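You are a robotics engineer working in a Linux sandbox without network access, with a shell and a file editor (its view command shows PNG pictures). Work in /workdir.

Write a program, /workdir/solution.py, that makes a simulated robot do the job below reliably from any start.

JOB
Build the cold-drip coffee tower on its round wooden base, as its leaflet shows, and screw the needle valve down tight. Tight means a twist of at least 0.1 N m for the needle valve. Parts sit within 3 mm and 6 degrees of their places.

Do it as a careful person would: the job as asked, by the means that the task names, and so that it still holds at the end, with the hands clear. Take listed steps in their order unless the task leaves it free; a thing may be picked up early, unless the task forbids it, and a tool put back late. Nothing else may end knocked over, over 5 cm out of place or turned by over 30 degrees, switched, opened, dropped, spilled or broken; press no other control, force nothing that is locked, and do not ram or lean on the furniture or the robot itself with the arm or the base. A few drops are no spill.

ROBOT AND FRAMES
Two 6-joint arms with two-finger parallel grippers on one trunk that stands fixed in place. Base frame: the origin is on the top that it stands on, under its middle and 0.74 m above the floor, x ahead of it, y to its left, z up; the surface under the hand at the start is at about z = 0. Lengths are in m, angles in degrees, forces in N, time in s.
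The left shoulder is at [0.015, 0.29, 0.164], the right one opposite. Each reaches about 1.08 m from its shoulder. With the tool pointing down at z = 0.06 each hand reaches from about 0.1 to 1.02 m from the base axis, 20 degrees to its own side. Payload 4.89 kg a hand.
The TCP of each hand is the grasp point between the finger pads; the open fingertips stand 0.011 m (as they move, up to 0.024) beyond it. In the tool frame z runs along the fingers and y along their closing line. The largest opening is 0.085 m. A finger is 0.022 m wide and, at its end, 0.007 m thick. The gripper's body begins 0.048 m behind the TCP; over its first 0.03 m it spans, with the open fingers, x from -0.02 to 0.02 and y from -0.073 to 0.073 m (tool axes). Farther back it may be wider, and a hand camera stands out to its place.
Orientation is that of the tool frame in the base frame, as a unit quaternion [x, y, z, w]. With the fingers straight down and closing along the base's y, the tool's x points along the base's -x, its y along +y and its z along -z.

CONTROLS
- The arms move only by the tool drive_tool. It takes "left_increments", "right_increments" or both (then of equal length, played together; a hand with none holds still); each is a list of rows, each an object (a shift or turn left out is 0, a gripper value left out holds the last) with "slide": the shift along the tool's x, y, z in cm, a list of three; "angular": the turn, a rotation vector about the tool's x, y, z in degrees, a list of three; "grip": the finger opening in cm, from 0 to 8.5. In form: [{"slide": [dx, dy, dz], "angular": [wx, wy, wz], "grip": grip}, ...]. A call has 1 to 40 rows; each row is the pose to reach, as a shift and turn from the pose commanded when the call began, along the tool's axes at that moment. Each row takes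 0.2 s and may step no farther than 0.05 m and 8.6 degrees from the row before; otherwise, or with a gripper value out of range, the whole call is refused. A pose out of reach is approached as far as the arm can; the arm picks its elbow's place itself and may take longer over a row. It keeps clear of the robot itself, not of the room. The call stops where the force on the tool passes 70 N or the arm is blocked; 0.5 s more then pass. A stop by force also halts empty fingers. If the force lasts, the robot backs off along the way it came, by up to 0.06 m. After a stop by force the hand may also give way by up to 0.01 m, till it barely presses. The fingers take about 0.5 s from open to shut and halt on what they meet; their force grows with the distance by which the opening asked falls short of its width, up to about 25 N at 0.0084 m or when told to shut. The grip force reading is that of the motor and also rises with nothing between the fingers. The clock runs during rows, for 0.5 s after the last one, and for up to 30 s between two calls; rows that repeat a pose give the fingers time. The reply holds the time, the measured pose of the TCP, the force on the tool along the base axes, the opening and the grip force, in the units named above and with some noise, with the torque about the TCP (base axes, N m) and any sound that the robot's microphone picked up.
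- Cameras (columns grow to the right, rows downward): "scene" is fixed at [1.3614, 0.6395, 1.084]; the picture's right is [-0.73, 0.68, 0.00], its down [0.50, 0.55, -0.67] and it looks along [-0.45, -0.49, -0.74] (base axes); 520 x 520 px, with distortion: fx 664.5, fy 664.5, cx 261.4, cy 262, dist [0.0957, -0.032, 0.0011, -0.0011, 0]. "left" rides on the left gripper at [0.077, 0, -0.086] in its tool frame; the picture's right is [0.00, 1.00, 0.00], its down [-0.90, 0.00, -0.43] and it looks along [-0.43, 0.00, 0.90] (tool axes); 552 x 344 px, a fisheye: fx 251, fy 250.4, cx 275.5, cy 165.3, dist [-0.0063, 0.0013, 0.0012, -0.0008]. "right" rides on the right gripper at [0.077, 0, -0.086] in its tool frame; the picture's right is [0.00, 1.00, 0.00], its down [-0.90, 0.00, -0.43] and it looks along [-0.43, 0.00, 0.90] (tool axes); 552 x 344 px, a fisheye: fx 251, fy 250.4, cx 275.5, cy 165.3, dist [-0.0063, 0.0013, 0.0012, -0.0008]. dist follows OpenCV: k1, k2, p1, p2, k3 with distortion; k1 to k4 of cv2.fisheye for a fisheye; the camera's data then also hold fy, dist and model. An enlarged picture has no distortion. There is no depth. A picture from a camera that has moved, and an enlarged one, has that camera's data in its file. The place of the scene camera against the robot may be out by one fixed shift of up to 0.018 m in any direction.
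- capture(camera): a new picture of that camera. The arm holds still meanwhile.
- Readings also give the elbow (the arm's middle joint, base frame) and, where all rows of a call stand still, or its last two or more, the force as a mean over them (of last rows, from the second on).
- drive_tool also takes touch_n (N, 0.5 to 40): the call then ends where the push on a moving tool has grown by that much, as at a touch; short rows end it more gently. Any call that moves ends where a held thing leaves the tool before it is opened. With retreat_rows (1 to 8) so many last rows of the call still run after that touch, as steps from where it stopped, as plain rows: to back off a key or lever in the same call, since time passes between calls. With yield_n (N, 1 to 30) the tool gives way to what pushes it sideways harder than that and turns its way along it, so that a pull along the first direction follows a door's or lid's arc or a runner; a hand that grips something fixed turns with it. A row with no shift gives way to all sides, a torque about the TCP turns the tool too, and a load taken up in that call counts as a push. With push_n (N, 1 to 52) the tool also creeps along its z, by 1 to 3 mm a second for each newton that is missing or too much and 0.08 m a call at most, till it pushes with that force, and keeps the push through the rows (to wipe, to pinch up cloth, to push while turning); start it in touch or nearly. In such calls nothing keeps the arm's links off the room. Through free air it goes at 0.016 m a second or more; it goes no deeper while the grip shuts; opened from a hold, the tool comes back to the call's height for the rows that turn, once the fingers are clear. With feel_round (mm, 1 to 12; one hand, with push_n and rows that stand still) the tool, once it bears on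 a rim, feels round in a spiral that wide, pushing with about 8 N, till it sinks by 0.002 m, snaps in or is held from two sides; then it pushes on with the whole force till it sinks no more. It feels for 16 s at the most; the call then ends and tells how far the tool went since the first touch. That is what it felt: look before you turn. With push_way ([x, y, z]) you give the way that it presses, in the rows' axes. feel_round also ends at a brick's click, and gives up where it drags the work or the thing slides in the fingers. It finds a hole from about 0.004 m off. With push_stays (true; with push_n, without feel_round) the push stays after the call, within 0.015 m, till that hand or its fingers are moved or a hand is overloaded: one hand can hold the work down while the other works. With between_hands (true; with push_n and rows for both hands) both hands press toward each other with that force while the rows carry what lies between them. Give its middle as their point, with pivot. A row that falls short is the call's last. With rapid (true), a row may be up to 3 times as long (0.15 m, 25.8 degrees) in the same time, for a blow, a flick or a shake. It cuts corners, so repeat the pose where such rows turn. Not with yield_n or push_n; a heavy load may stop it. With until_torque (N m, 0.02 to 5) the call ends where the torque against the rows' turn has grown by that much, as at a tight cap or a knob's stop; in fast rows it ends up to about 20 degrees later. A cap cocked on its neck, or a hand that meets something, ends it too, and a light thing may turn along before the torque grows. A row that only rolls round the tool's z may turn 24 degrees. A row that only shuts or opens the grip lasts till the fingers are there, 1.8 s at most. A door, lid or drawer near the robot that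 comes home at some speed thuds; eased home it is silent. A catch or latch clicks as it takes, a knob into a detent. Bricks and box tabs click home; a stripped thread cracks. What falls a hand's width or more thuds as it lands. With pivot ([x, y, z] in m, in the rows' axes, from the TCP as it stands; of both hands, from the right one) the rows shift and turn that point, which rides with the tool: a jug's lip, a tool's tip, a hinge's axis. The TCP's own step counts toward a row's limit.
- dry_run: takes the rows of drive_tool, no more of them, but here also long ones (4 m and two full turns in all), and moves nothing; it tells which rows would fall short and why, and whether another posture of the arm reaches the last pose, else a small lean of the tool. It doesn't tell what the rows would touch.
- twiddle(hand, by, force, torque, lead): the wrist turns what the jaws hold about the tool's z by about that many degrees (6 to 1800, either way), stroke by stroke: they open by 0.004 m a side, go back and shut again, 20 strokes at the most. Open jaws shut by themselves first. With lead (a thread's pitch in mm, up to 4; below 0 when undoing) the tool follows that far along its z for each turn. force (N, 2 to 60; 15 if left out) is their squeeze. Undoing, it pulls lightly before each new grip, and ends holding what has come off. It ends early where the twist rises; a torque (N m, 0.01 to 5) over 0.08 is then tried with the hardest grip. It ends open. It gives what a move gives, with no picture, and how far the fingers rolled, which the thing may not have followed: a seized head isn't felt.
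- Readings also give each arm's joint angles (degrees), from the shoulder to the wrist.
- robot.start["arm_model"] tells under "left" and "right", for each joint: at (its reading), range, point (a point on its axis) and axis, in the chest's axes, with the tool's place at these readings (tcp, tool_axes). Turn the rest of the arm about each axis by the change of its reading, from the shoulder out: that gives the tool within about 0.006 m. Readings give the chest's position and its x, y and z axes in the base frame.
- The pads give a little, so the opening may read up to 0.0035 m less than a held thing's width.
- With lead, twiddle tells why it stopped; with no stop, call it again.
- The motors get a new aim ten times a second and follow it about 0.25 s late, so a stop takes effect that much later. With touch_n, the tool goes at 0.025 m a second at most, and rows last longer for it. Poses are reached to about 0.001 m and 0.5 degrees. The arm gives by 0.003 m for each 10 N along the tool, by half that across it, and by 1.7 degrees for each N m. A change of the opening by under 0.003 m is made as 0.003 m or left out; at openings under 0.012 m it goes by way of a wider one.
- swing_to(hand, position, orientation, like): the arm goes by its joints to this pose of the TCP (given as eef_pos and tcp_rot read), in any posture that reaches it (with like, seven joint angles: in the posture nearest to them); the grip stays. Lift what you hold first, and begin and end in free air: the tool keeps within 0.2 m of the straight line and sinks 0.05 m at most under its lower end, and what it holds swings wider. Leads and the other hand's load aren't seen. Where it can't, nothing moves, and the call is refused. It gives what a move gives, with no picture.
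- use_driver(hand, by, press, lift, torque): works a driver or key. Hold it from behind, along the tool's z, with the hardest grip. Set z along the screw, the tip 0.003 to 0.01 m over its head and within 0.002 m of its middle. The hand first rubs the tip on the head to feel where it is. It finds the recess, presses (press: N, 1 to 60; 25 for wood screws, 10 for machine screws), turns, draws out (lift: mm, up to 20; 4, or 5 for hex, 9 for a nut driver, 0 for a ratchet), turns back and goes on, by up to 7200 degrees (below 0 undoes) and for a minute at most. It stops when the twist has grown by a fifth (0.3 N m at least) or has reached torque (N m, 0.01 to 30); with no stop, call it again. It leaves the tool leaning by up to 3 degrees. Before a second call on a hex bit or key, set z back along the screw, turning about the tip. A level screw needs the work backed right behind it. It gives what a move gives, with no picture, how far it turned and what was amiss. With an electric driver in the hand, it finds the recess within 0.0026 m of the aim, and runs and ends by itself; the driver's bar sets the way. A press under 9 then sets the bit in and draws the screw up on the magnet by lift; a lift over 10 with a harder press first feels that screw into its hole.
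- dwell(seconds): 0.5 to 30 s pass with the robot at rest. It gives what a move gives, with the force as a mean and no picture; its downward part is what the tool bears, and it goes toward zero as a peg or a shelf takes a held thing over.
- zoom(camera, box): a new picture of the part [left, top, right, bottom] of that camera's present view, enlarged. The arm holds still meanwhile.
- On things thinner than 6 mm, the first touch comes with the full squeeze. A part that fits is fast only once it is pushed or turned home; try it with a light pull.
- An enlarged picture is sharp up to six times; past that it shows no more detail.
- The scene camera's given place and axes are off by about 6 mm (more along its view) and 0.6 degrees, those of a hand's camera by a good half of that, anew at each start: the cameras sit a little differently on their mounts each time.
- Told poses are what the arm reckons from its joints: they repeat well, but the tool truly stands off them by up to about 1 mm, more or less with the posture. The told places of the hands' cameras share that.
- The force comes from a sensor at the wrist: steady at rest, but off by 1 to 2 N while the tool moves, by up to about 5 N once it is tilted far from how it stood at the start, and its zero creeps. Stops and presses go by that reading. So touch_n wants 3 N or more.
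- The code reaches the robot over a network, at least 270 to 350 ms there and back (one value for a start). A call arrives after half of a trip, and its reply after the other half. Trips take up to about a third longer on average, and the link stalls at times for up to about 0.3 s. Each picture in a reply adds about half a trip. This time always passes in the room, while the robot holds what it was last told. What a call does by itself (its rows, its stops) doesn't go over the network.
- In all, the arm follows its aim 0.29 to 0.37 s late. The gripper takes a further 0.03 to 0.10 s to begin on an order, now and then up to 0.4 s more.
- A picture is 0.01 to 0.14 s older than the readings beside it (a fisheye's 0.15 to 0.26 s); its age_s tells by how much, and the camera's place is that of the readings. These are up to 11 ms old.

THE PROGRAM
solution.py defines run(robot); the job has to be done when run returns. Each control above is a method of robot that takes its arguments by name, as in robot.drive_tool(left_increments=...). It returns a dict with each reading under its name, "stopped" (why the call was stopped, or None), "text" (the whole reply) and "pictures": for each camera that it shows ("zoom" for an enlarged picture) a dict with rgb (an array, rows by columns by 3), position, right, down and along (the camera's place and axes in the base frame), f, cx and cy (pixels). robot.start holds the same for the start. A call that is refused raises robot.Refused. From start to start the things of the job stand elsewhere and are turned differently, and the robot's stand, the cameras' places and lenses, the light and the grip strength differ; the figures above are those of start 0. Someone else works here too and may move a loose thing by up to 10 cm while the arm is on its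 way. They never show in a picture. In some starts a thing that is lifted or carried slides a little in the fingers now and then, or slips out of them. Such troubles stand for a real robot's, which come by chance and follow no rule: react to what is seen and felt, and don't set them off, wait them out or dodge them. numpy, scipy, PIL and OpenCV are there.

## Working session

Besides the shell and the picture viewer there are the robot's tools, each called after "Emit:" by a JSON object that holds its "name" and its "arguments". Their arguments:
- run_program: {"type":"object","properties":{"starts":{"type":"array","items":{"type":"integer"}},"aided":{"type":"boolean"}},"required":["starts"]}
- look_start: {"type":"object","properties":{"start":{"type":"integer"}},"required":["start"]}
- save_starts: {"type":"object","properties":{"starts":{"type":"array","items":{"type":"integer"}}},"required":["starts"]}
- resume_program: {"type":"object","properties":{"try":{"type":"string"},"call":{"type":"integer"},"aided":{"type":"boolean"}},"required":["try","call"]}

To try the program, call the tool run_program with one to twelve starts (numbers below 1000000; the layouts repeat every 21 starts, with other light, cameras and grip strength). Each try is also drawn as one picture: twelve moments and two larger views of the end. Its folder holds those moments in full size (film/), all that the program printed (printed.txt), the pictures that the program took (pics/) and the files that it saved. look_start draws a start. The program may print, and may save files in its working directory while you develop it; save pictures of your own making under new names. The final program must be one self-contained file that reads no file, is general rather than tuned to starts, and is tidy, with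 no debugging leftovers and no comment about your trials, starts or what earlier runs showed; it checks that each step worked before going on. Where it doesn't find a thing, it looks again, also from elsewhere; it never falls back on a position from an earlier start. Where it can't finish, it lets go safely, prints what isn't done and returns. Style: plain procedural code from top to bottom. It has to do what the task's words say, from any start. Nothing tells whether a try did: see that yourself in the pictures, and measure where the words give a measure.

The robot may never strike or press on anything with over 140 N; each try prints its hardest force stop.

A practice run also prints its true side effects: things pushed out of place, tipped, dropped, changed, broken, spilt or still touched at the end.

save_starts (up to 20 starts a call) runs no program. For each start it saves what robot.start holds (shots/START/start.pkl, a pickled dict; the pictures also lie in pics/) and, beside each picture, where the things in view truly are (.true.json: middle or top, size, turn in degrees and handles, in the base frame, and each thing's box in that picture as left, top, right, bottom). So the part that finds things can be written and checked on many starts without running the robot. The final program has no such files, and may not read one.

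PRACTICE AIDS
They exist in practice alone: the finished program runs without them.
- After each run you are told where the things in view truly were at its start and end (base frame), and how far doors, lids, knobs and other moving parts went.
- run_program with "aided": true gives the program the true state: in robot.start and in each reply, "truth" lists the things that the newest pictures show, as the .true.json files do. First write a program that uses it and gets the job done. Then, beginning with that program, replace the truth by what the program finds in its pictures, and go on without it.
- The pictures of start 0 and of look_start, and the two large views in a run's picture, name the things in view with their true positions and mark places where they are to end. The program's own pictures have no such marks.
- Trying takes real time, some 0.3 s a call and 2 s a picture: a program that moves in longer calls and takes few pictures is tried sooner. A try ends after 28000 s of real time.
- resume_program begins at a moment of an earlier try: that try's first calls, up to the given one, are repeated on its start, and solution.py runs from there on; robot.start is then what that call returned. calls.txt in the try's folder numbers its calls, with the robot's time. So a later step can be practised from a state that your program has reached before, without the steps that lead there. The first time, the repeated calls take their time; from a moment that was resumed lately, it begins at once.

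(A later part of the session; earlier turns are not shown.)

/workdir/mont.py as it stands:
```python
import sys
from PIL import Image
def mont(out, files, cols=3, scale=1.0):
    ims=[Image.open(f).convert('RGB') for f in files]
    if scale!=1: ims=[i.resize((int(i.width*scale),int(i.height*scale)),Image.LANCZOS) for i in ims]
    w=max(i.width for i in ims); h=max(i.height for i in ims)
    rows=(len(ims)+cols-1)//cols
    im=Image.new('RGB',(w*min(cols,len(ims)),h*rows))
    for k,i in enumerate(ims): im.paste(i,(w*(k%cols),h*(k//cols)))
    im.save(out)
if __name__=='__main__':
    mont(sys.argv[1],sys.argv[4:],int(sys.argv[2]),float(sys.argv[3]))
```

View /workdir/tmp/end052.png

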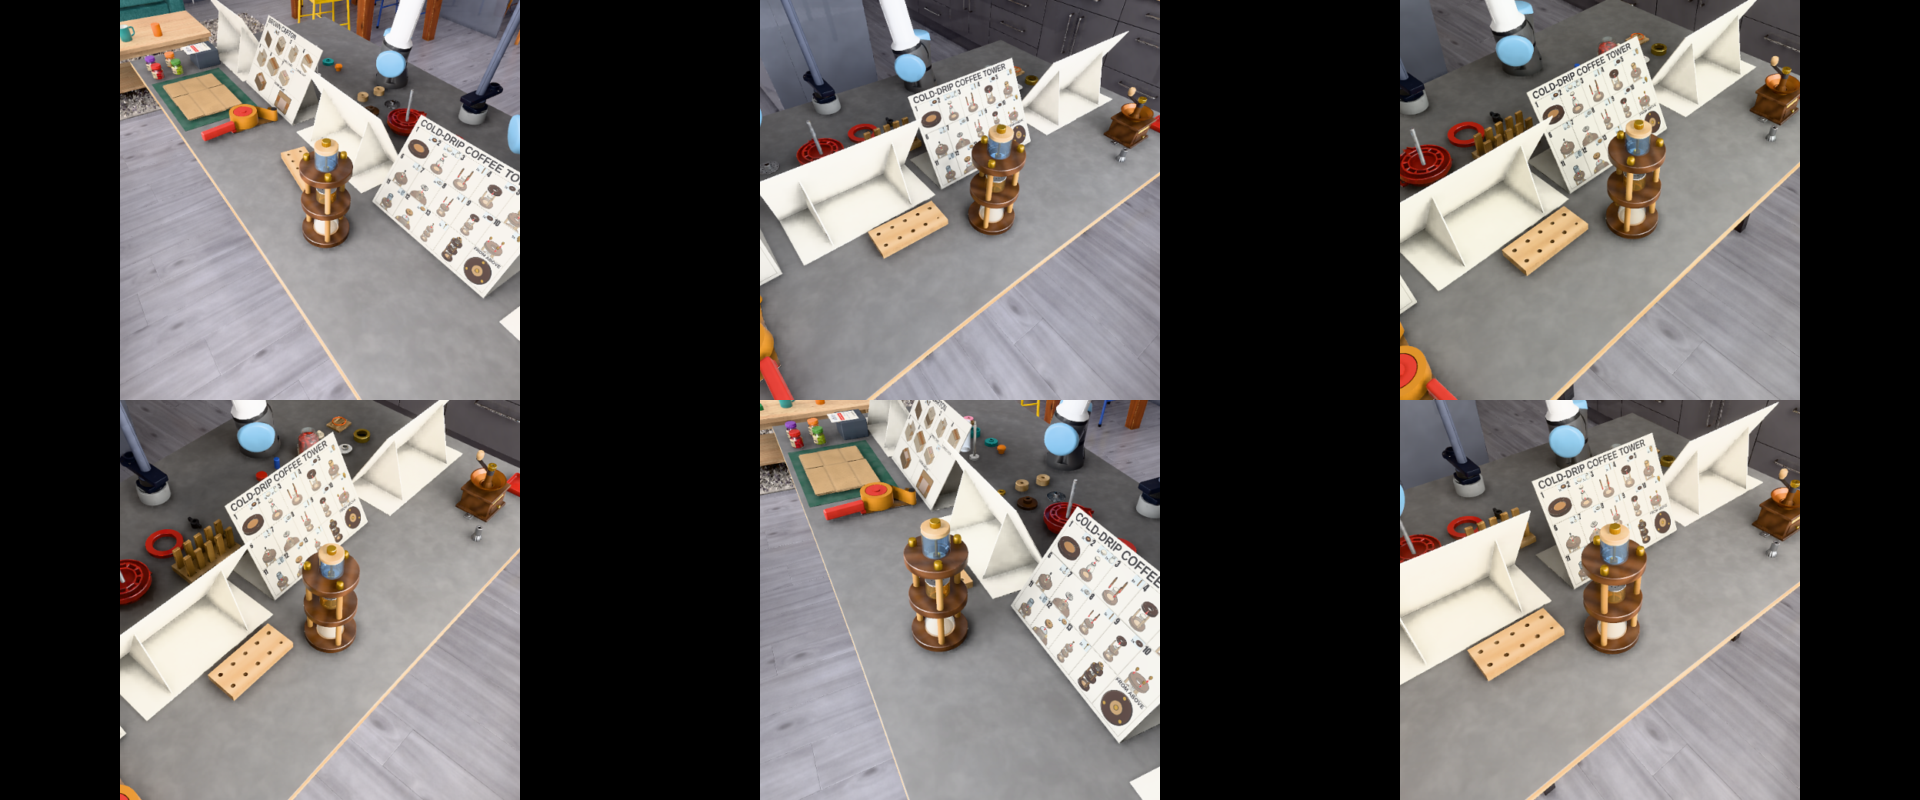

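Emit:
{"name": "run_program", "arguments": {"starts": [66,71,74,76,78,79]}}

```text
start 66: the program ran to its end; ended at 1340 s after 565 calls; force stops 0; side effects: none; picture: runs/053_start66/film.png
truly, at the start (base frame, m): tower base middle [0.82, -0.01, 0.01], turned 90.0 degrees; tower post middle [0.735, -0.206, 0.07], turned 91.0 degrees; tower post middle [0.692, -0.333, 0.07], turned 91.0 degrees; tower post middle [0.691, -0.291, 0.07], turned 91.0 degrees; tower post middle [0.69, -0.249, 0.07], turned 91.0 degrees; tower post middle [0.689, -0.207, 0.07], turned 91.0 degrees; tower post middle [0.688, -0.165, 0.07], turned 91.0 degrees; brass finial middle [0.705, -0.397, 0.013], turned 57.0 degrees; brass finial middle [0.767, -0.112, 0.013], turned -81.0 degrees; brass finial middle [0.805, -0.337, 0.013], turned -26.0 degrees; tower ring middle [0.929, 0.259, 0.01], turned 5.0 degrees; tower ring middle [0.739, 0.35, 0.01], turned -168.0 degrees; small carafe middle [0.77, 0.158, 0.036], turned 110.0 degrees; drip funnel middle [0.692, -0.028, 0.009], turned -32.0 degrees; amber coffee chamber middle [0.951, 0.116, 0.033], turned -18.0 degrees; stemmed filter middle [0.963, -0.291, 0.027], turned -14.0 degrees
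truly, at the end (base frame, m): tower base middle [0.82, -0.01, 0.01], turned 90.0 degrees; tower post middle [0.766, -0.009, 0.182], turned 52.0 degrees; tower post middle [0.848, -0.057, 0.067], turned 151.0 degrees; tower post middle [0.766, -0.01, 0.068], turned 92.0 degrees; tower post middle [0.848, 0.038, 0.182], turned -178.0 degrees; tower post middle [0.848, -0.057, 0.182], turned -149.0 degrees; tower post middle [0.848, 0.038, 0.068], turned 101.0 degrees; brass finial middle [0.848, -0.057, 0.254], turned -43.0 degrees; brass finial middle [0.766, -0.009, 0.254], turned 91.0 degrees; brass finial middle [0.849, 0.038, 0.254], turned -168.0 degrees; tower ring middle [0.821, -0.009, 0.125], turned -30.0 degrees; tower ring middle [0.821, -0.009, 0.24], turned -30.0 degrees; small carafe middle [0.82, -0.01, 0.052], turned 159.0 degrees; drip funnel middle [0.82, -0.01, 0.09], turned 27.0 degrees; amber coffee chamber middle [0.821, -0.01, 0.14], turned -17.0 degrees; stemmed filter middle [0.821, -0.008, 0.138], turned 107.0 degrees
The vessel is found.
Trying again, because the vessel has moved.
The tower is built and the needle valve is tight.

start 71: the program ran to its end; ended at 1248 s after 491 calls; force stops 0; side effects: none; picture: runs/053_start71/film.png
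truly, at the start (base frame, m): tower base middle [0.859, 0.176, 0.01], turned -89.0 degrees; tower post middle [0.727, 0.001, 0.07], turned 91.0 degrees; tower post middle [0.684, -0.127, 0.07], turned 91.0 degrees; tower post middle [0.683, -0.085, 0.07], turned 91.0 degrees; tower post middle [0.682, -0.043, 0.07], turned 91.0 degrees; tower post middle [0.681, -0.001, 0.07], turned 91.0 degrees; tower post middle [0.68, 0.041, 0.07], turned 91.0 degrees; brass finial middle [0.799, -0.153, 0.013], turned 8.0 degrees; brass finial middle [1.002, -0.106, 0.013], turned 39.0 degrees; brass finial middle [0.871, -0.155, 0.013], turned -6.0 degrees; tower ring middle [0.922, 0.504, 0.01], turned 176.0 degrees; tower ring middle [0.755, 0.535, 0.01], turned -86.0 degrees; small carafe middle [0.793, 0.315, 0.036], turned 59.0 degrees; drip funnel middle [0.934, 0.303, 0.009], turned -88.0 degrees; amber coffee chamber middle [0.729, 0.418, 0.033], turned -178.0 degrees; stemmed filter middle [0.714, 0.182, 0.027], turned -59.0 degrees
truly, at the end (base frame, m): tower base middle [0.859, 0.176, 0.01], turned -89.0 degrees; tower post middle [0.726, 0.002, 0.07], turned 92.0 degrees; tower post middle [0.913, 0.177, 0.068], turned 143.0 degrees; tower post middle [0.833, 0.128, 0.068], turned 93.0 degrees; tower post middle [0.83, 0.223, 0.068], turned 93.0 degrees; tower post middle [0.68, 0.0, 0.07], turned 92.0 degrees; tower post middle [0.679, 0.042, 0.07], turned 92.0 degrees; brass finial middle [0.799, -0.153, 0.013], turned 8.0 degrees; brass finial middle [0.928, -0.146, 0.013], turned 38.0 degrees; brass finial middle [0.871, -0.155, 0.013], turned -6.0 degrees; tower ring middle [0.858, 0.176, 0.125], turned 151.0 degrees; tower ring middle [0.755, 0.535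, 0.01], turned -86.0 degrees; small carafe middle [0.858, 0.175, 0.052], turned 60.0 degrees; drip funnel middle [0.859, 0.175, 0.09], turned -88.0 degrees; amber coffee chamber middle [0.859, 0.176, 0.14], turned -123.0 degrees; stemmed filter middle [0.86, 0.176, 0.138], turned 84.0 degrees
Trying again, because the sieve has slipped out of the fingers.
The sieve is found.
Trying again, because the sieve is out of reach.
The needle is found.
Stopped because the sieve cannot be found. Not done: setting the sieve, setting the post, setting the post, setting the post, setting the ring, setting the finial, setting the finial, setting the finial, setting the vessel, setting the lid, setting the needle, tightening the needle valve.

start 74: the program ran to its end; ended at 1363 s after 604 calls; force stops 0; side effects: none; picture: runs/053_start74/film.png
truly, at the start (base frame, m): tower base middle [0.961, 0.014, 0.01], turned -174.0 degrees; tower post middle [0.734, -0.186, 0.07], turned 89.0 degrees; tower post middle [0.685, -0.312, 0.07], turned 89.0 degrees; tower post middle [0.686, -0.27, 0.07], turned 89.0 degrees; tower post middle [0.687, -0.228, 0.07], turned 89.0 degrees; tower post middle [0.688, -0.186, 0.07], turned 89.0 degrees; tower post middle [0.689, -0.144, 0.07], turned 89.0 degrees; brass finial middle [0.978, -0.189, 0.013], turned 40.0 degrees; brass finial middle [0.795, -0.032, 0.013], turned 98.0 degrees; brass finial middle [0.779, 0.001, 0.013], turned 110.0 degrees; tower ring middle [0.905, 0.393, 0.01], turned -174.0 degrees; tower ring middle [0.736, 0.341, 0.01], turned -174.0 degrees; small carafe middle [0.729, 0.164, 0.036], turned 37.0 degrees; drip funnel middle [0.94, 0.138, 0.009], turned 174.0 degrees; amber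 coffee chamber middle [0.823, 0.067, 0.033], turned -6.0 degrees; stemmed filter middle [0.924, -0.137, 0.027], turned 101.0 degrees
truly, at the end (base frame, m): tower base middle [0.95, 0.015, 0.01], turned -170.0 degrees; tower post middle [0.9, 0.034, 0.182], turned 138.0 degrees; tower post middle [0.96, -0.04, 0.068], turned 29.0 degrees; tower post middle [0.961, -0.039, 0.182], turned -43.0 degrees; tower post middle [0.899, 0.034, 0.068], turned 138.0 degrees; tower post middle [0.993, 0.05, 0.067], turned 160.0 degrees; tower post middle [0.994, 0.05, 0.182], turned 178.0 degrees; brass finial middle [0.9, 0.034, 0.254], turned 160.0 degrees; brass finial middle [0.961, -0.039, 0.254], turned 142.0 degrees; brass finial middle [0.994, 0.051, 0.254], turned 176.0 degrees; tower ring middle [0.952, 0.015, 0.24], turned 70.0 degrees; tower ring middle [0.951, 0.015, 0.125], turned 70.0 degrees; small carafe middle [0.95, 0.014, 0.052], turned 156.0 degrees; drip funnel middle [0.95, 0.015, 0.09], turned 175.0 degrees; amber coffee chamber middle [0.952, 0.014, 0.14], turned 53.0 degrees; stemmed filter middle [0.951, 0.014, 0.138], turned 59.0 degrees
The finial is found, fallen over.
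The tower is built and the needle valve is tight.

start 76: the program ran to its end; ended at 2402 s after 872 calls; force stops 0; side effects: dt finial1 on the floor; picture: runs/053_start76/film.png
truly, at the start (base frame, m): tower base middle [0.814, 0.042, 0.01], turned 86.0 degrees; tower post middle [0.751, -0.135, 0.07], turned 91.0 degrees; tower post middle [0.708, -0.262, 0.07], turned 91.0 degrees; tower post middle [0.707, -0.22, 0.07], turned 91.0 degrees; tower post middle [0.706, -0.178, 0.07], turned 91.0 degrees; tower post middle [0.705, -0.136, 0.07], turned 91.0 degrees; tower post middle [0.704, -0.094, 0.07], turned 91.0 degrees; brass finial middle [0.932, -0.213, 0.013], turned 0.0 degrees; brass finial middle [0.992, -0.153, 0.013], turned 20.0 degrees; brass finial middle [0.943, -0.046, 0.013], turned 17.0 degrees; tower ring middle [0.905, 0.361, 0.01], turned 74.0 degrees; tower ring middle [0.717, 0.328, 0.01], turned 93.0 degrees; small carafe middle [0.875, -0.118, 0.036], turned 84.0 degrees; drip funnel middle [0.817, 0.194, 0.009], turned 23.0 degrees; amber coffee chamber middle [0.663, 0.12, 0.033], turned 123.0 degrees; stemmed filter middle [0.984, -0.302, 0.027], turned -121.0 degrees
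truly, at the end (base frame, m): tower base middle [0.814, 0.042, 0.01], turned 86.0 degrees; tower post middle [0.759, 0.046, 0.183], turned 87.0 degrees; tower post middle [0.838, -0.007, 0.068], turned -172.0 degrees; tower post middle [0.759, 0.046, 0.068], turned 87.0 degrees; tower post middle [0.845, 0.088, 0.068], turned 88.0 degrees; tower post middle [0.844, 0.088, 0.182], turned 177.0 degrees; tower post middle [0.838, -0.007, 0.182], turned -43.0 degrees; brass finial middle [1.254, 0.438, -0.731], turned 158.0 degrees; brass finial middle [0.838, -0.007, 0.254], turned 100.0 degrees; brass finial middle [0.844, 0.088, 0.254], turned 3.0 degrees; tower ring middle [0.814, 0.042, 0.125], turned 86.0 degrees; tower ring middle [0.814, 0.042, 0.24], turned -34.0 degrees; small carafe middle [0.813, 0.042, 0.052], turned 129.0 degrees; drip funnel middle [0.813, 0.042, 0.09], turned 19.0 degrees; amber coffee chamber middle [0.814, 0.042, 0.14], turned 179.0 degrees; stemmed filter middle [0.815, 0.042, 0.138], turned -150.0 degrees
The finial is found, fallen over.
The finial is found, fallen over.
Trying again, because the sieve has slipped out of the fingers.
The sieve is found.
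Trying again, because the sieve has slipped out of the fingers.
The sieve is found.
Trying again, because the finial has slipped out of the fingers.
The finial is found, fallen over.
The finial is found, fallen over.
Trying again, because the finial is out of reach.
The needle is found.
The finial is found, fallen over.
Trying again, because the finial is out of reach.
The needle is found.
The finial is found.
Trying again, because the finial is out of reach.
The needle is found.
The finial is found, fallen over.
Trying again, because the finial is out of reach.
The needle is found.
The finial is found, fallen over.
Trying again, because the finial is out of reach.
The needle is found.
Stopped because the finial cannot be found. Not done: setting the finial, setting the vessel, setting the lid, setting the needle, tightening the needle valve.

start 78: the program ran to its end; ended at 1472 s after 653 calls; force stops 0; side effects: none; picture: runs/053_start78/film.png
truly, at the start (base frame, m): tower base middle [0.794, 0.226, 0.01], turned -100.0 degrees; tower post middle [0.783, 0.057, 0.07], turned 90.0 degrees; tower post middle [0.737, -0.069, 0.07], turned 90.0 degrees; tower post middle [0.737, -0.027, 0.07], turned 90.0 degrees; tower post middle [0.737, 0.015, 0.07], turned 90.0 degrees; tower post middle [0.737, 0.057, 0.07], turned 90.0 degrees; tower post middle [0.737, 0.099, 0.07], turned 90.0 degrees; brass finial middle [0.825, -0.024, 0.013], turned -68.0 degrees; brass finial middle [0.739, -0.163, 0.013], turned -170.0 degrees; brass finial middle [0.953, 0.086, 0.013], turned -20.0 degrees; tower ring middle [0.96, 0.5, 0.01], turned -168.0 degrees; tower ring middle [0.784, 0.538, 0.01], turned 89.0 degrees; small carafe middle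 [0.792, 0.4, 0.036], turned 111.0 degrees; drip funnel middle [0.901, 0.359, 0.009], turned 102.0 degrees; amber coffee chamber middle [1.019, 0.257, 0.033], turned 166.0 degrees; stemmed filter middle [1.018, 0.124, 0.027], turned 166.0 degrees
truly, at the end (base frame, m): tower base middle [0.795, 0.226, 0.01], turned -100.0 degrees; tower post middle [0.76, 0.184, 0.182], turned 90.0 degrees; tower post middle [0.848, 0.216, 0.067], turned 91.0 degrees; tower post middle [0.776, 0.277, 0.068], turned 90.0 degrees; tower post middle [0.759, 0.184, 0.068], turned 89.0 degrees; tower post middle [0.849, 0.216, 0.182], turned 91.0 degrees; tower post middle [0.776, 0.277, 0.182], turned 91.0 degrees; brass finial middle [0.76, 0.183, 0.254], turned -136.0 degrees; brass finial middle [0.777, 0.277, 0.254], turned 94.0 degrees; brass finial middle [0.849, 0.216, 0.254], turned -122.0 degrees; tower ring middle [0.795, 0.225, 0.24], turned 140.0 degrees; tower ring middle [0.795, 0.226, 0.125], turned 140.0 degrees; small carafe middle [0.794, 0.226, 0.052], turned 111.0 degrees; drip funnel middle [0.793, 0.226, 0.09], turned 102.0 degrees; amber coffee chamber middle [0.796, 0.226, 0.14], turned 157.0 degrees; stemmed filter middle [0.795, 0.226, 0.138], turned 172.0 degrees
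Trying again, because the fingers met something over the ring.
The ring is found.
Trying again, because the ring has moved.
The tower is built and the needle valve is tight.

start 79: the program ran to its end; ended at 1622 s after 705 calls; force stops 0; side effects: none; picture: runs/053_start79/film.png
truly, at the start (base frame, m): tower base middle [0.87, 0.14, 0.01], turned 90.0 degrees; tower post middle [0.783, -0.043, 0.07], turned 90.0 degrees; tower post middle [0.737, -0.169, 0.07], turned 90.0 degrees; tower post middle [0.737, -0.127, 0.07], turned 90.0 degrees; tower post middle [0.737, -0.085, 0.07], turned 90.0 degrees; tower post middle [0.737, -0.043, 0.07], turned 90.0 degrees; tower post middle [0.737, -0.001, 0.07], turned 90.0 degrees; brass finial middle [0.827, -0.006, 0.013], turned 56.0 degrees; brass finial middle [0.841, -0.095, 0.013], turned -106.0 degrees; brass finial middle [0.913, -0.115, 0.013], turned 15.0 degrees; tower ring middle [0.952, 0.497, 0.01], turned -100.0 degrees; tower ring middle [0.779, 0.489, 0.01], turned 3.0 degrees; small carafe middle [0.858, 0.353, 0.036], turned -98.0 degrees; drip funnel middle [0.985, 0.272, 0.009], turned 5.0 degrees; amber coffee chamber middle [0.899, 0.264, 0.033], turned -3.0 degrees; stemmed filter middle [0.751, 0.15, 0.027], turned 10.0 degrees
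truly, at the end (base frame, m): tower base middle [0.87, 0.141, 0.01], turned 90.0 degrees; tower post middle [0.815, 0.142, 0.182], turned 89.0 degrees; tower post middle [0.897, 0.094, 0.182], turned 140.0 degrees; tower post middle [0.897, 0.188, 0.067], turned 91.0 degrees; tower post middle [0.897, 0.093, 0.068], turned 140.0 degrees; tower post middle [0.815, 0.141, 0.068], turned 91.0 degrees; tower post middle [0.897, 0.188, 0.182], turned 161.0 degrees; brass finial middle [0.897, 0.188, 0.254], turned 116.0 degrees; brass finial middle [0.897, 0.093, 0.254], turned -176.0 degrees; brass finial middle [0.815, 0.142, 0.254], turned -18.0 degrees; tower ring middle [0.87, 0.141, 0.125], turned -150.0 degrees; tower ring middle [0.87, 0.141, 0.24], turned -150.0 degrees; small carafe middle [0.869, 0.141, 0.052], turned -89.0 degrees; drip funnel middle [0.87, 0.141, 0.09], turned 32.0 degrees; amber coffee chamber middle [0.87, 0.141, 0.14], turned 68.0 degrees; stemmed filter middle [0.869, 0.141, 0.138], turned 20.0 degrees
Trying again, because the needle has slipped out of the fingers.
The needle is found.
Trying again, because the needle has moved.
The funnel is found.
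Trying again, because the funnel has moved.
Trying again, because the funnel has slipped out of the fingers.
The funnel is found.
The tower is built and the needle valve is tight.
```

```bash
cd /workdir; python3 mont.py tmp/f71.png 4 0.8 runs/053_start71/film/{04,05,06,07,08,09,10,11}*; ls runs/053_start71/film; ls runs/053_start71/pics/*.png | sed 's/.*\///' | tr '\n' ' ' | tail -c 1800; echo; cat pic.py | head -20
```

```text
00_0s.png
01_40s.png
02_69s.png
03_164s.png
04_236s.png
05_293s.png
06_414s.png
07_517s.png
08_721s.png
09_999s.png
10_1112s.png
11_1248s.png
m.png 124_zoom.png 130_zoom.png 133_zoom.png 134_zoom.png 140_zoom.png 143_zoom.png 144_zoom.png 150_zoom.png 153_zoom.png 154_zoom.png 160_zoom.png 161_zoom.png 164_zoom.png 165_zoom.png 172_zoom.png 176_zoom.png 182_zoom.png 183_zoom.png 190_zoom.png 192_zoom.png 199_zoom.png 200_zoom.png 206_zoom.png 208_zoom.png 215_zoom.png 216_zoom.png 224_zoom.png 226_zoom.png 232_zoom.png 233_zoom.png 240_zoom.png 242_zoom.png 249_zoom.png 250_zoom.png 257_zoom.png 259_zoom.png 260_zoom.png 261_zoom.png 263_zoom.png 270_zoom.png 271_zoom.png 272_zoom.png 273_zoom.png 279_zoom.png 282_zoom.png 288_zoom.png 289_zoom.png 295_zoom.png 298_zoom.png 304_zoom.png 305_zoom.png 311_zoom.png 315_zoom.png 324_zoom.png 327_zoom.png 329_zoom.png 332_zoom.png 335_zoom.png 337_zoom.png 339_zoom.png 341_zoom.png 344_zoom.png 348_zoom.png 350_zoom.png 352_zoom.png 355_zoom.png 357_zoom.png 361_zoom.png 363_zoom.png 365_zoom.png 367_zoom.png 369_zoom.png 371_zoom.png 375_zoom.png 378_zoom.png 380_zoom.png 382_zoom.png 385_zoom.png 387_zoom.png 391_zoom.png 393_zoom.png 395_zoom.png 397_zoom.png 399_zoom.png 401_zoom.png 403_zoom.png 406_zoom.png 408_zoom.png 412_zoom.png 418_zoom.png 424_zoom.png 427_zoom.png 429_zoom.png 431_zoom.png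 434_zoom.png 436_zoom.png 438_zoom.png 440_zoom.png 444_zoom.png 447_zoom.png 449_zoom.png 451_zoom.png 454_zoom.png 457_zoom.png 460_zoom.png 462_zoom.png 465_zoom.png 467_zoom.png 470_zoom.png 472_zoom.png 474_zoom.png 476_zoom.png 478_zoom.png 481_zoom.png 484_zoom.png 487_zoom.png 489_zoom.png 491_zoom.png 494_zoom.png 496_zoom.png 500_zoom.png 502_zoom.png 504_zoom.png 506_zoom.png 508_zoom.png 511_zoom.png 513_zoom.png 516_zoom.png 518_zoom.png 520_zoom.png 524_zoom.png 527_zoom.png 529_zoom.png 531_zoom.png 534_zoom.png 536_zoom.png 539_zoom.png 542_zoom.png 
"""pic.py RUN out cols scale call call ... : montage of the zooms taken at these calls (or nearest following)"""
import sys,glob,re
from mont import mont
R='runs/'+sys.argv[1]; calls=[int(l.split()[0]) for l in open(R+'/calls.txt') if l.split()[-1] in('zoom','capture')]
pics=sorted((f for f in glob.glob(R+'/pics/*.png') if not f.split('/')[-1].startswith('000')),key=lambda f:int(f.split('/')[-1].split('_')[0]))
calls=calls[len(calls)-len(pics):]
sel=[next(k for k,c in enumerate(calls) if c>=int(a)) for a in sys.argv[5:]]
print([(calls[k],pics[k].split('/')[-1]) for k in sel]); mont(sys.argv[2],[pics[k] for k in sel],int(sys.argv[3]),float(sys.argv[4]))
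```

View /workdir/tmp/f71.png

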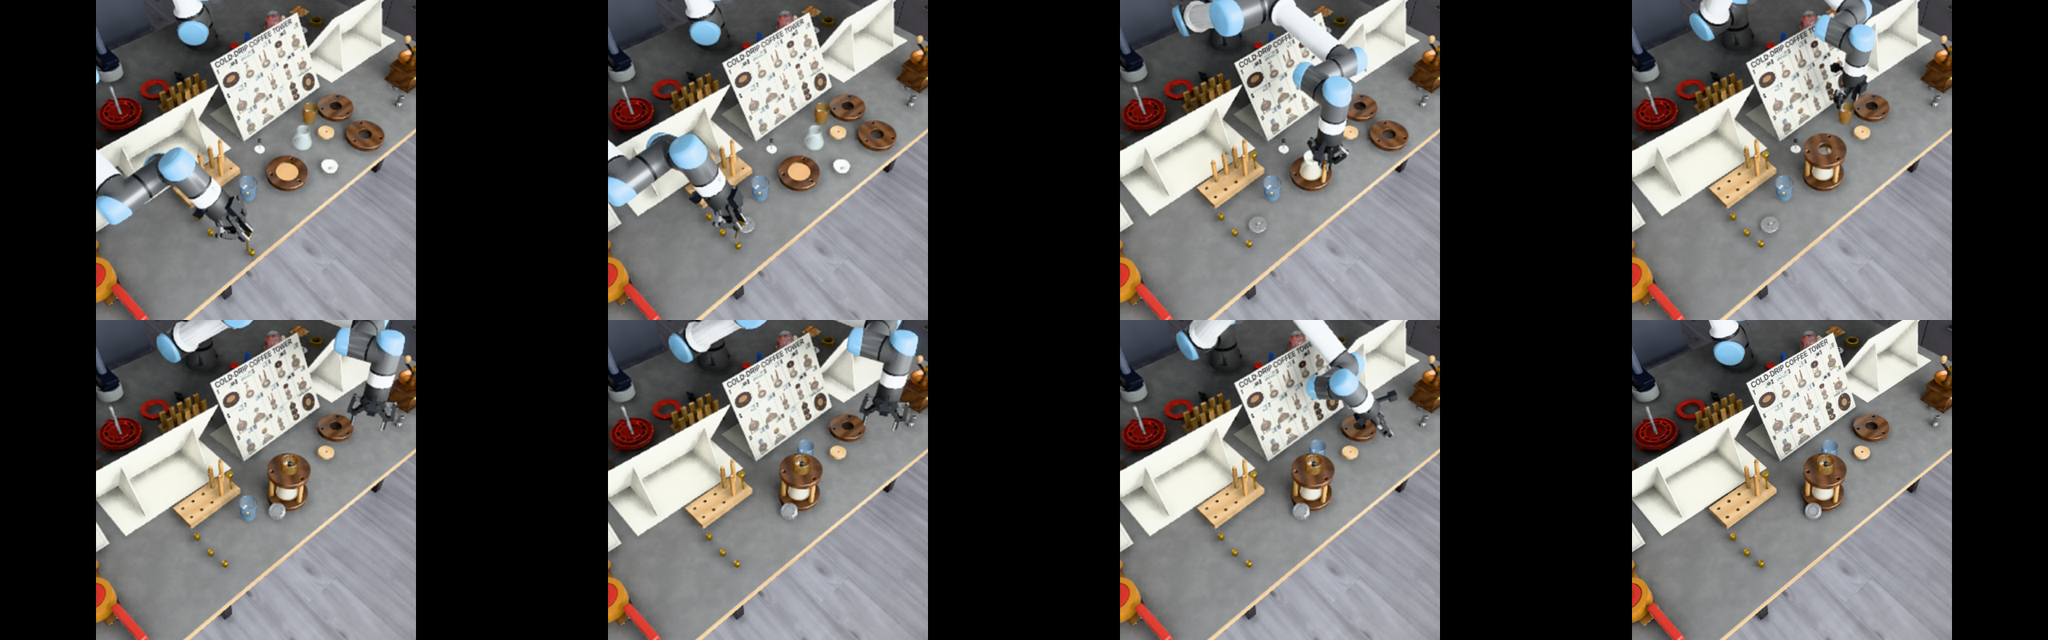

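```bash
cd /workdir && cd runs/053_start71/pics && python3 ../../../mont.py ../../../tmp/f71b.png 6 0.5 315_zoom.png 324_zoom.png 327_zoom.png 329_zoom.png 332_zoom.png 335_zoom.png 337_zoom.png 339_zoom.png 341_zoom.png 344_zoom.png 348_zoom.png 350_zoom.png 352_zoom.png 355_zoom.png 357_zoom.png 361_zoom.png 363_zoom.png 365_zoom.png 367_zoom.png 369_zoom.png 371_zoom.png 375_zoom.png 378_zoom.png 380_zoom.png; cat 327_zoom.json | head -c 700; cd /workdir; sed -n 1,75p src/c_parts.py
```

```text
{"position": [0.8822, 0.0608, 0.2779], "right": [0.9652, -0.2616, -0.0073], "down": [-0.2596, -0.9607, 0.0989], "along": [-0.0329, -0.0936, -0.9951], "f": 1175.7, "cx": 270.3, "cy": 600.8, "age_s": 0.194}
# ---------------------------------------------------------------- the parts

# Each part is turned from a profile: (radius, height) in mm, from its foot up the outside and down the inside.
# The socket is the mouth of the needle's hole in the rack.
PROFILES = {
    "base": [(0, 0), (68.5, 0), (70, 1.5), (70, 18.5), (68.5, 20), (38.3, 20), (36.8, 18.5), (36.8, 17), (0, 17)],
    "ring": [(24.5, 0), (66.5, 0), (68, 1.5), (68, 18.5), (66.5, 20), (24.5, 20), (23.2, 18.5), (23.2, 1.5)],
    "post": [(0, 0), (4, 0), (5, 1), (5, 9.5), (6.5, 9.5), (7.5, 10.5), (7.5, 103.5), (6.5, 104.5), (5, 104.5), (5, 113), (4, 114), (0, 114)],
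    "carafe": [(0, 0), (33, 0), (36, 3), (36, 23), (23, 55), (23, 72), (20, 72), (20, 55), (33, 23), (33, 3), (0, 3)],
    "funnel": [(3.7, 0), (17.2, 0), (19.2, 2), (19.2, 7), (27, 7), (27, 16), (26, 17), (7.5, 13), (3.7, 7)],
    "chamber": [(2, 0), (20.7, 0), (22.25, 1.5), (22.25, 28), (27.5, 28), (27.5, 66), (25, 66), (25, 34), (19.7, 28), (19.7, 2.5), (2, 2.5)],
    "filter": [(0, 0), (17.5, 0), (18.5, 1), (18.5, 3.5), (17.8, 4.2), (2, 4.2), (2, 42), (6.5, 42), (6.5, 52.5), (5, 54), (0, 54)],
    "sieve": [(0, 0), (23, 0), (24.5, 1.5), (24.5, 5), (27.5, 5), (27.5, 8), (27, 8.5), (6, 8.5), (6, 20.5), (4.5, 22), (0, 22)],
    "finial": [(0, 0), (3.7, 0), (4.8, 1.2), (4.8, 9.5), (7.7, 9.5), (8.9, 10.7), (8.9, 21.3), (7.5, 25), (0, 27)],
    "vessel": [(3, 0), (20.7, 0), (22.25, 1.5), (22.25, 24.4), (29.5, 24.4), (29.5, 77), (27, 77), (27, 30), (19.7, 24), (19.7, 3), (7.5, 3), (7.5, 16), (6.5, 16), (3, 13)],
    "lid": [(3.8, 0), (24.8, 0), (26.3, 1.5), (26.3, 6), (29.3, 6), (29.3, 15.5), (27.8, 17), (5.3, 17), (3.8, 15.5)],
    "needle": [(0, 0), (1.6, 0), (3, 1.4), (3, 77), (10.8, 77), (10.8, 89), (9.8, 89.7), (0, 89.7)],
    "socket": [(0, 0), (3.7, 0), (3.7, 0.1), (0, 0.1)],
}
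# The corners of each profile that show as edges even where they are not its outline.
CREASES = {"base": [4, 5, 7], "ring": [4, 5, 6], "post": [9, 10], "carafe": [5, 6], "funnel": [], "chamber": [5, 6], "filter": [7, 9],
           "sieve": [7, 8], "finial": [1, 4, 7], "vessel": [5, 6, 11, 13], "lid": [6, 7, 8], "needle": [6], "socket": [2]}
# The three post holes of the base and of a ring, in the part's frame.
HOLES = 0.054 * np.array([[np.cos(a), np.sin(a), 0] for a in np.radians([0, 120, 240])])
HOLE_RADIUS = 0.0056
GLASS, COVERS = ("carafe", "chamber", "vessel"), ("funnel", "sieve", "lid")


def distance_table(profile):
    """The signed distance to a profile for each half millimetre of radius and height, from 10 mm under its foot."""
    inside = np.zeros((540, 340), np.uint8)
    cv2.fillPoly(inside, [np.round((np.array(profile) + [0, 10]) * 64).astype(np.int32)], 1, shift=4)
    return np.float32(ndimage.distance_transform_edt(1 - inside) - ndimage.distance_transform_edt(inside))[::2, ::2] / 4 * MM


DISTANCES = {kind: distance_table(profile) for kind, profile in PROFILES.items()}
RADIUS = {kind: max(r for r, _ in profile) * MM for kind, profile in PROFILES.items()}
HEIGHT = {kind: max(z for _, z in profile) * MM for kind, profile in PROFILES.items()}

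# Where on a part (radius, height) its colour shows, and the limits of that colour against the table's:
# the logarithms of brightness, of red over green and of green over blue.
WHITE = ((0.0, 1.0), (-0.14, 0.06), (-0.15, 0.1))
COLOURS = {
    "base": ((20, 17), ((-0.4, 0.8), (-0.14, 0.4), (0.05, 0.6))), "ring": ((40, 20), ((-1.0, 0.35), (0.04, 0.6), (0.0, 0.6))),
    "post": ((3, 95), ((-1.0, 0.6), (-0.1, 0.5), (0.15, 1.3))), "carafe": ((14, 40), ((-0.2, 0.5), (-0.1, 0.03), (-0.08, 0.06))),
    "funnel": ((18, 14), WHITE), "chamber": ((14, 40), ((-0.8, 0.25), (0.05, 0.5), (0.14, 1.3))),
    "filter": ((11, 4), WHITE), "sieve": ((21, 8), ((-0.2, 0.9), *WHITE[1:])),
    "finial": ((4, 20), ((-0.8, 0.4), (-0.12, 0.4), (0.55, 3.0))), "vessel": ((17, 45), ((-0.7, 0.3), (-0.5, -0.04), (-0.5, -0.03))),
    "lid": ((17, 17), ((0.0, 0.8), (-0.14, 0.3), (-0.04, 0.45))), "needle": ((6, 90), ((-0.8, 0.4), (-0.12, 0.4), (0.4, 3.0))),
}
COUNTS = {"base": 1, "ring": 2, "carafe": 1, "funnel": 1, "chamber": 1, "filter": 1, "sieve": 1, "vessel": 1, "lid": 1, "finial": 3}
# The rack's size, the places of the posts and of the needle in it, and how high their feet stand there.
RACK = np.array([0.092, 0.214, 0.0225])
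RACK_PLACES = [("post", -0.023, 0.042 * k, 0.013) for k in range(-2, 3)] + [("post", 0.023, 0.042, 0.013), ("needle", 0.023, 0.084, 0.0058)]
LEAFLET_HEIGHT, LEAFLET_LEAN, LEAFLET_FOOT = 0.259, 0.149, 0.195
RADIUS["leaflet"], HEIGHT["leaflet"] = 0.21, LEAFLET_HEIGHT
# The least share of a part's edges that must agree with a picture.
LEAST = {"base": 0.4, "ring": 0.38, "post": 0.35, "carafe": 0.42, "funnel": 0.5, "chamber": 0.36, "filter": 0.42, "sieve": 0.4,
         "finial": 0.42, "vessel": 0.36, "lid": 0.4, "needle": 0.38, "socket": 0.42}
# Parts that may lie on their side: the height of the foot's middle then, and how the axis rises (degrees).
LYING = {"finial": (0.009, 0), "post": (0.0075, 0), "needle": (0.003, 6), "filter": (0.0178, -13.5),
         "vessel": (0.0295, 0), "chamber": (0.0275, 0), "carafe": (0.036, 0)}
# Where a part is pinched: its width there, the lowest height on its axis that the pads cover, the lowest height
# that a pad's corner may reach, and how much higher it can still be held (all in mm).
GRIPS = {"carafe": (46, 56.5, 0, 6), "funnel": (54, 6.5, 2, 3.5), "post": (15, 80, 0, 10), "ring": (47.5, 3, 2.5, 4), "chamber": (55, 45, 0, 10),
         "filter": (13, 42, 0, 3), "sieve": (12, 10, 10, 2.5), "finial": (18, 12, 11.7, 2.5), "vessel": (59, 55, 0, 11),
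         "lid": (58.6, 7.2, 2, 2), "needle": (22, 78, 78, 2), "base": (33, 3, 2.5, 4)}
# The order of the leaflet: what comes next, the height of its foot over the base's foot, and how deep it goes in (mm).
STEPS = [("carafe", 17, 3), ("funnel", 82, 7), *[("post", 10.5, 9.5)] * 3, ("ring", 115, 9.5), ("chamber", 107, 28), ("filter", 111, 62),
         ("sieve", 168, 5), *[("post", 125.5, 9.5)] * 3, ("ring", 230, 9.5), *[("finial", 240.5, 9.5)] * 3, ("vessel", 225.6, 24.4),
         ("lid", 296.6, 6), ("needle", 238.4, 75.5)]
# Parts that may be let go some way (mm) over their seats, since they slide home by themselves.
SHORTS = {"filter": (0, 7, 14, 21), "finial": (0, 4), "post": (0, 4)}
```

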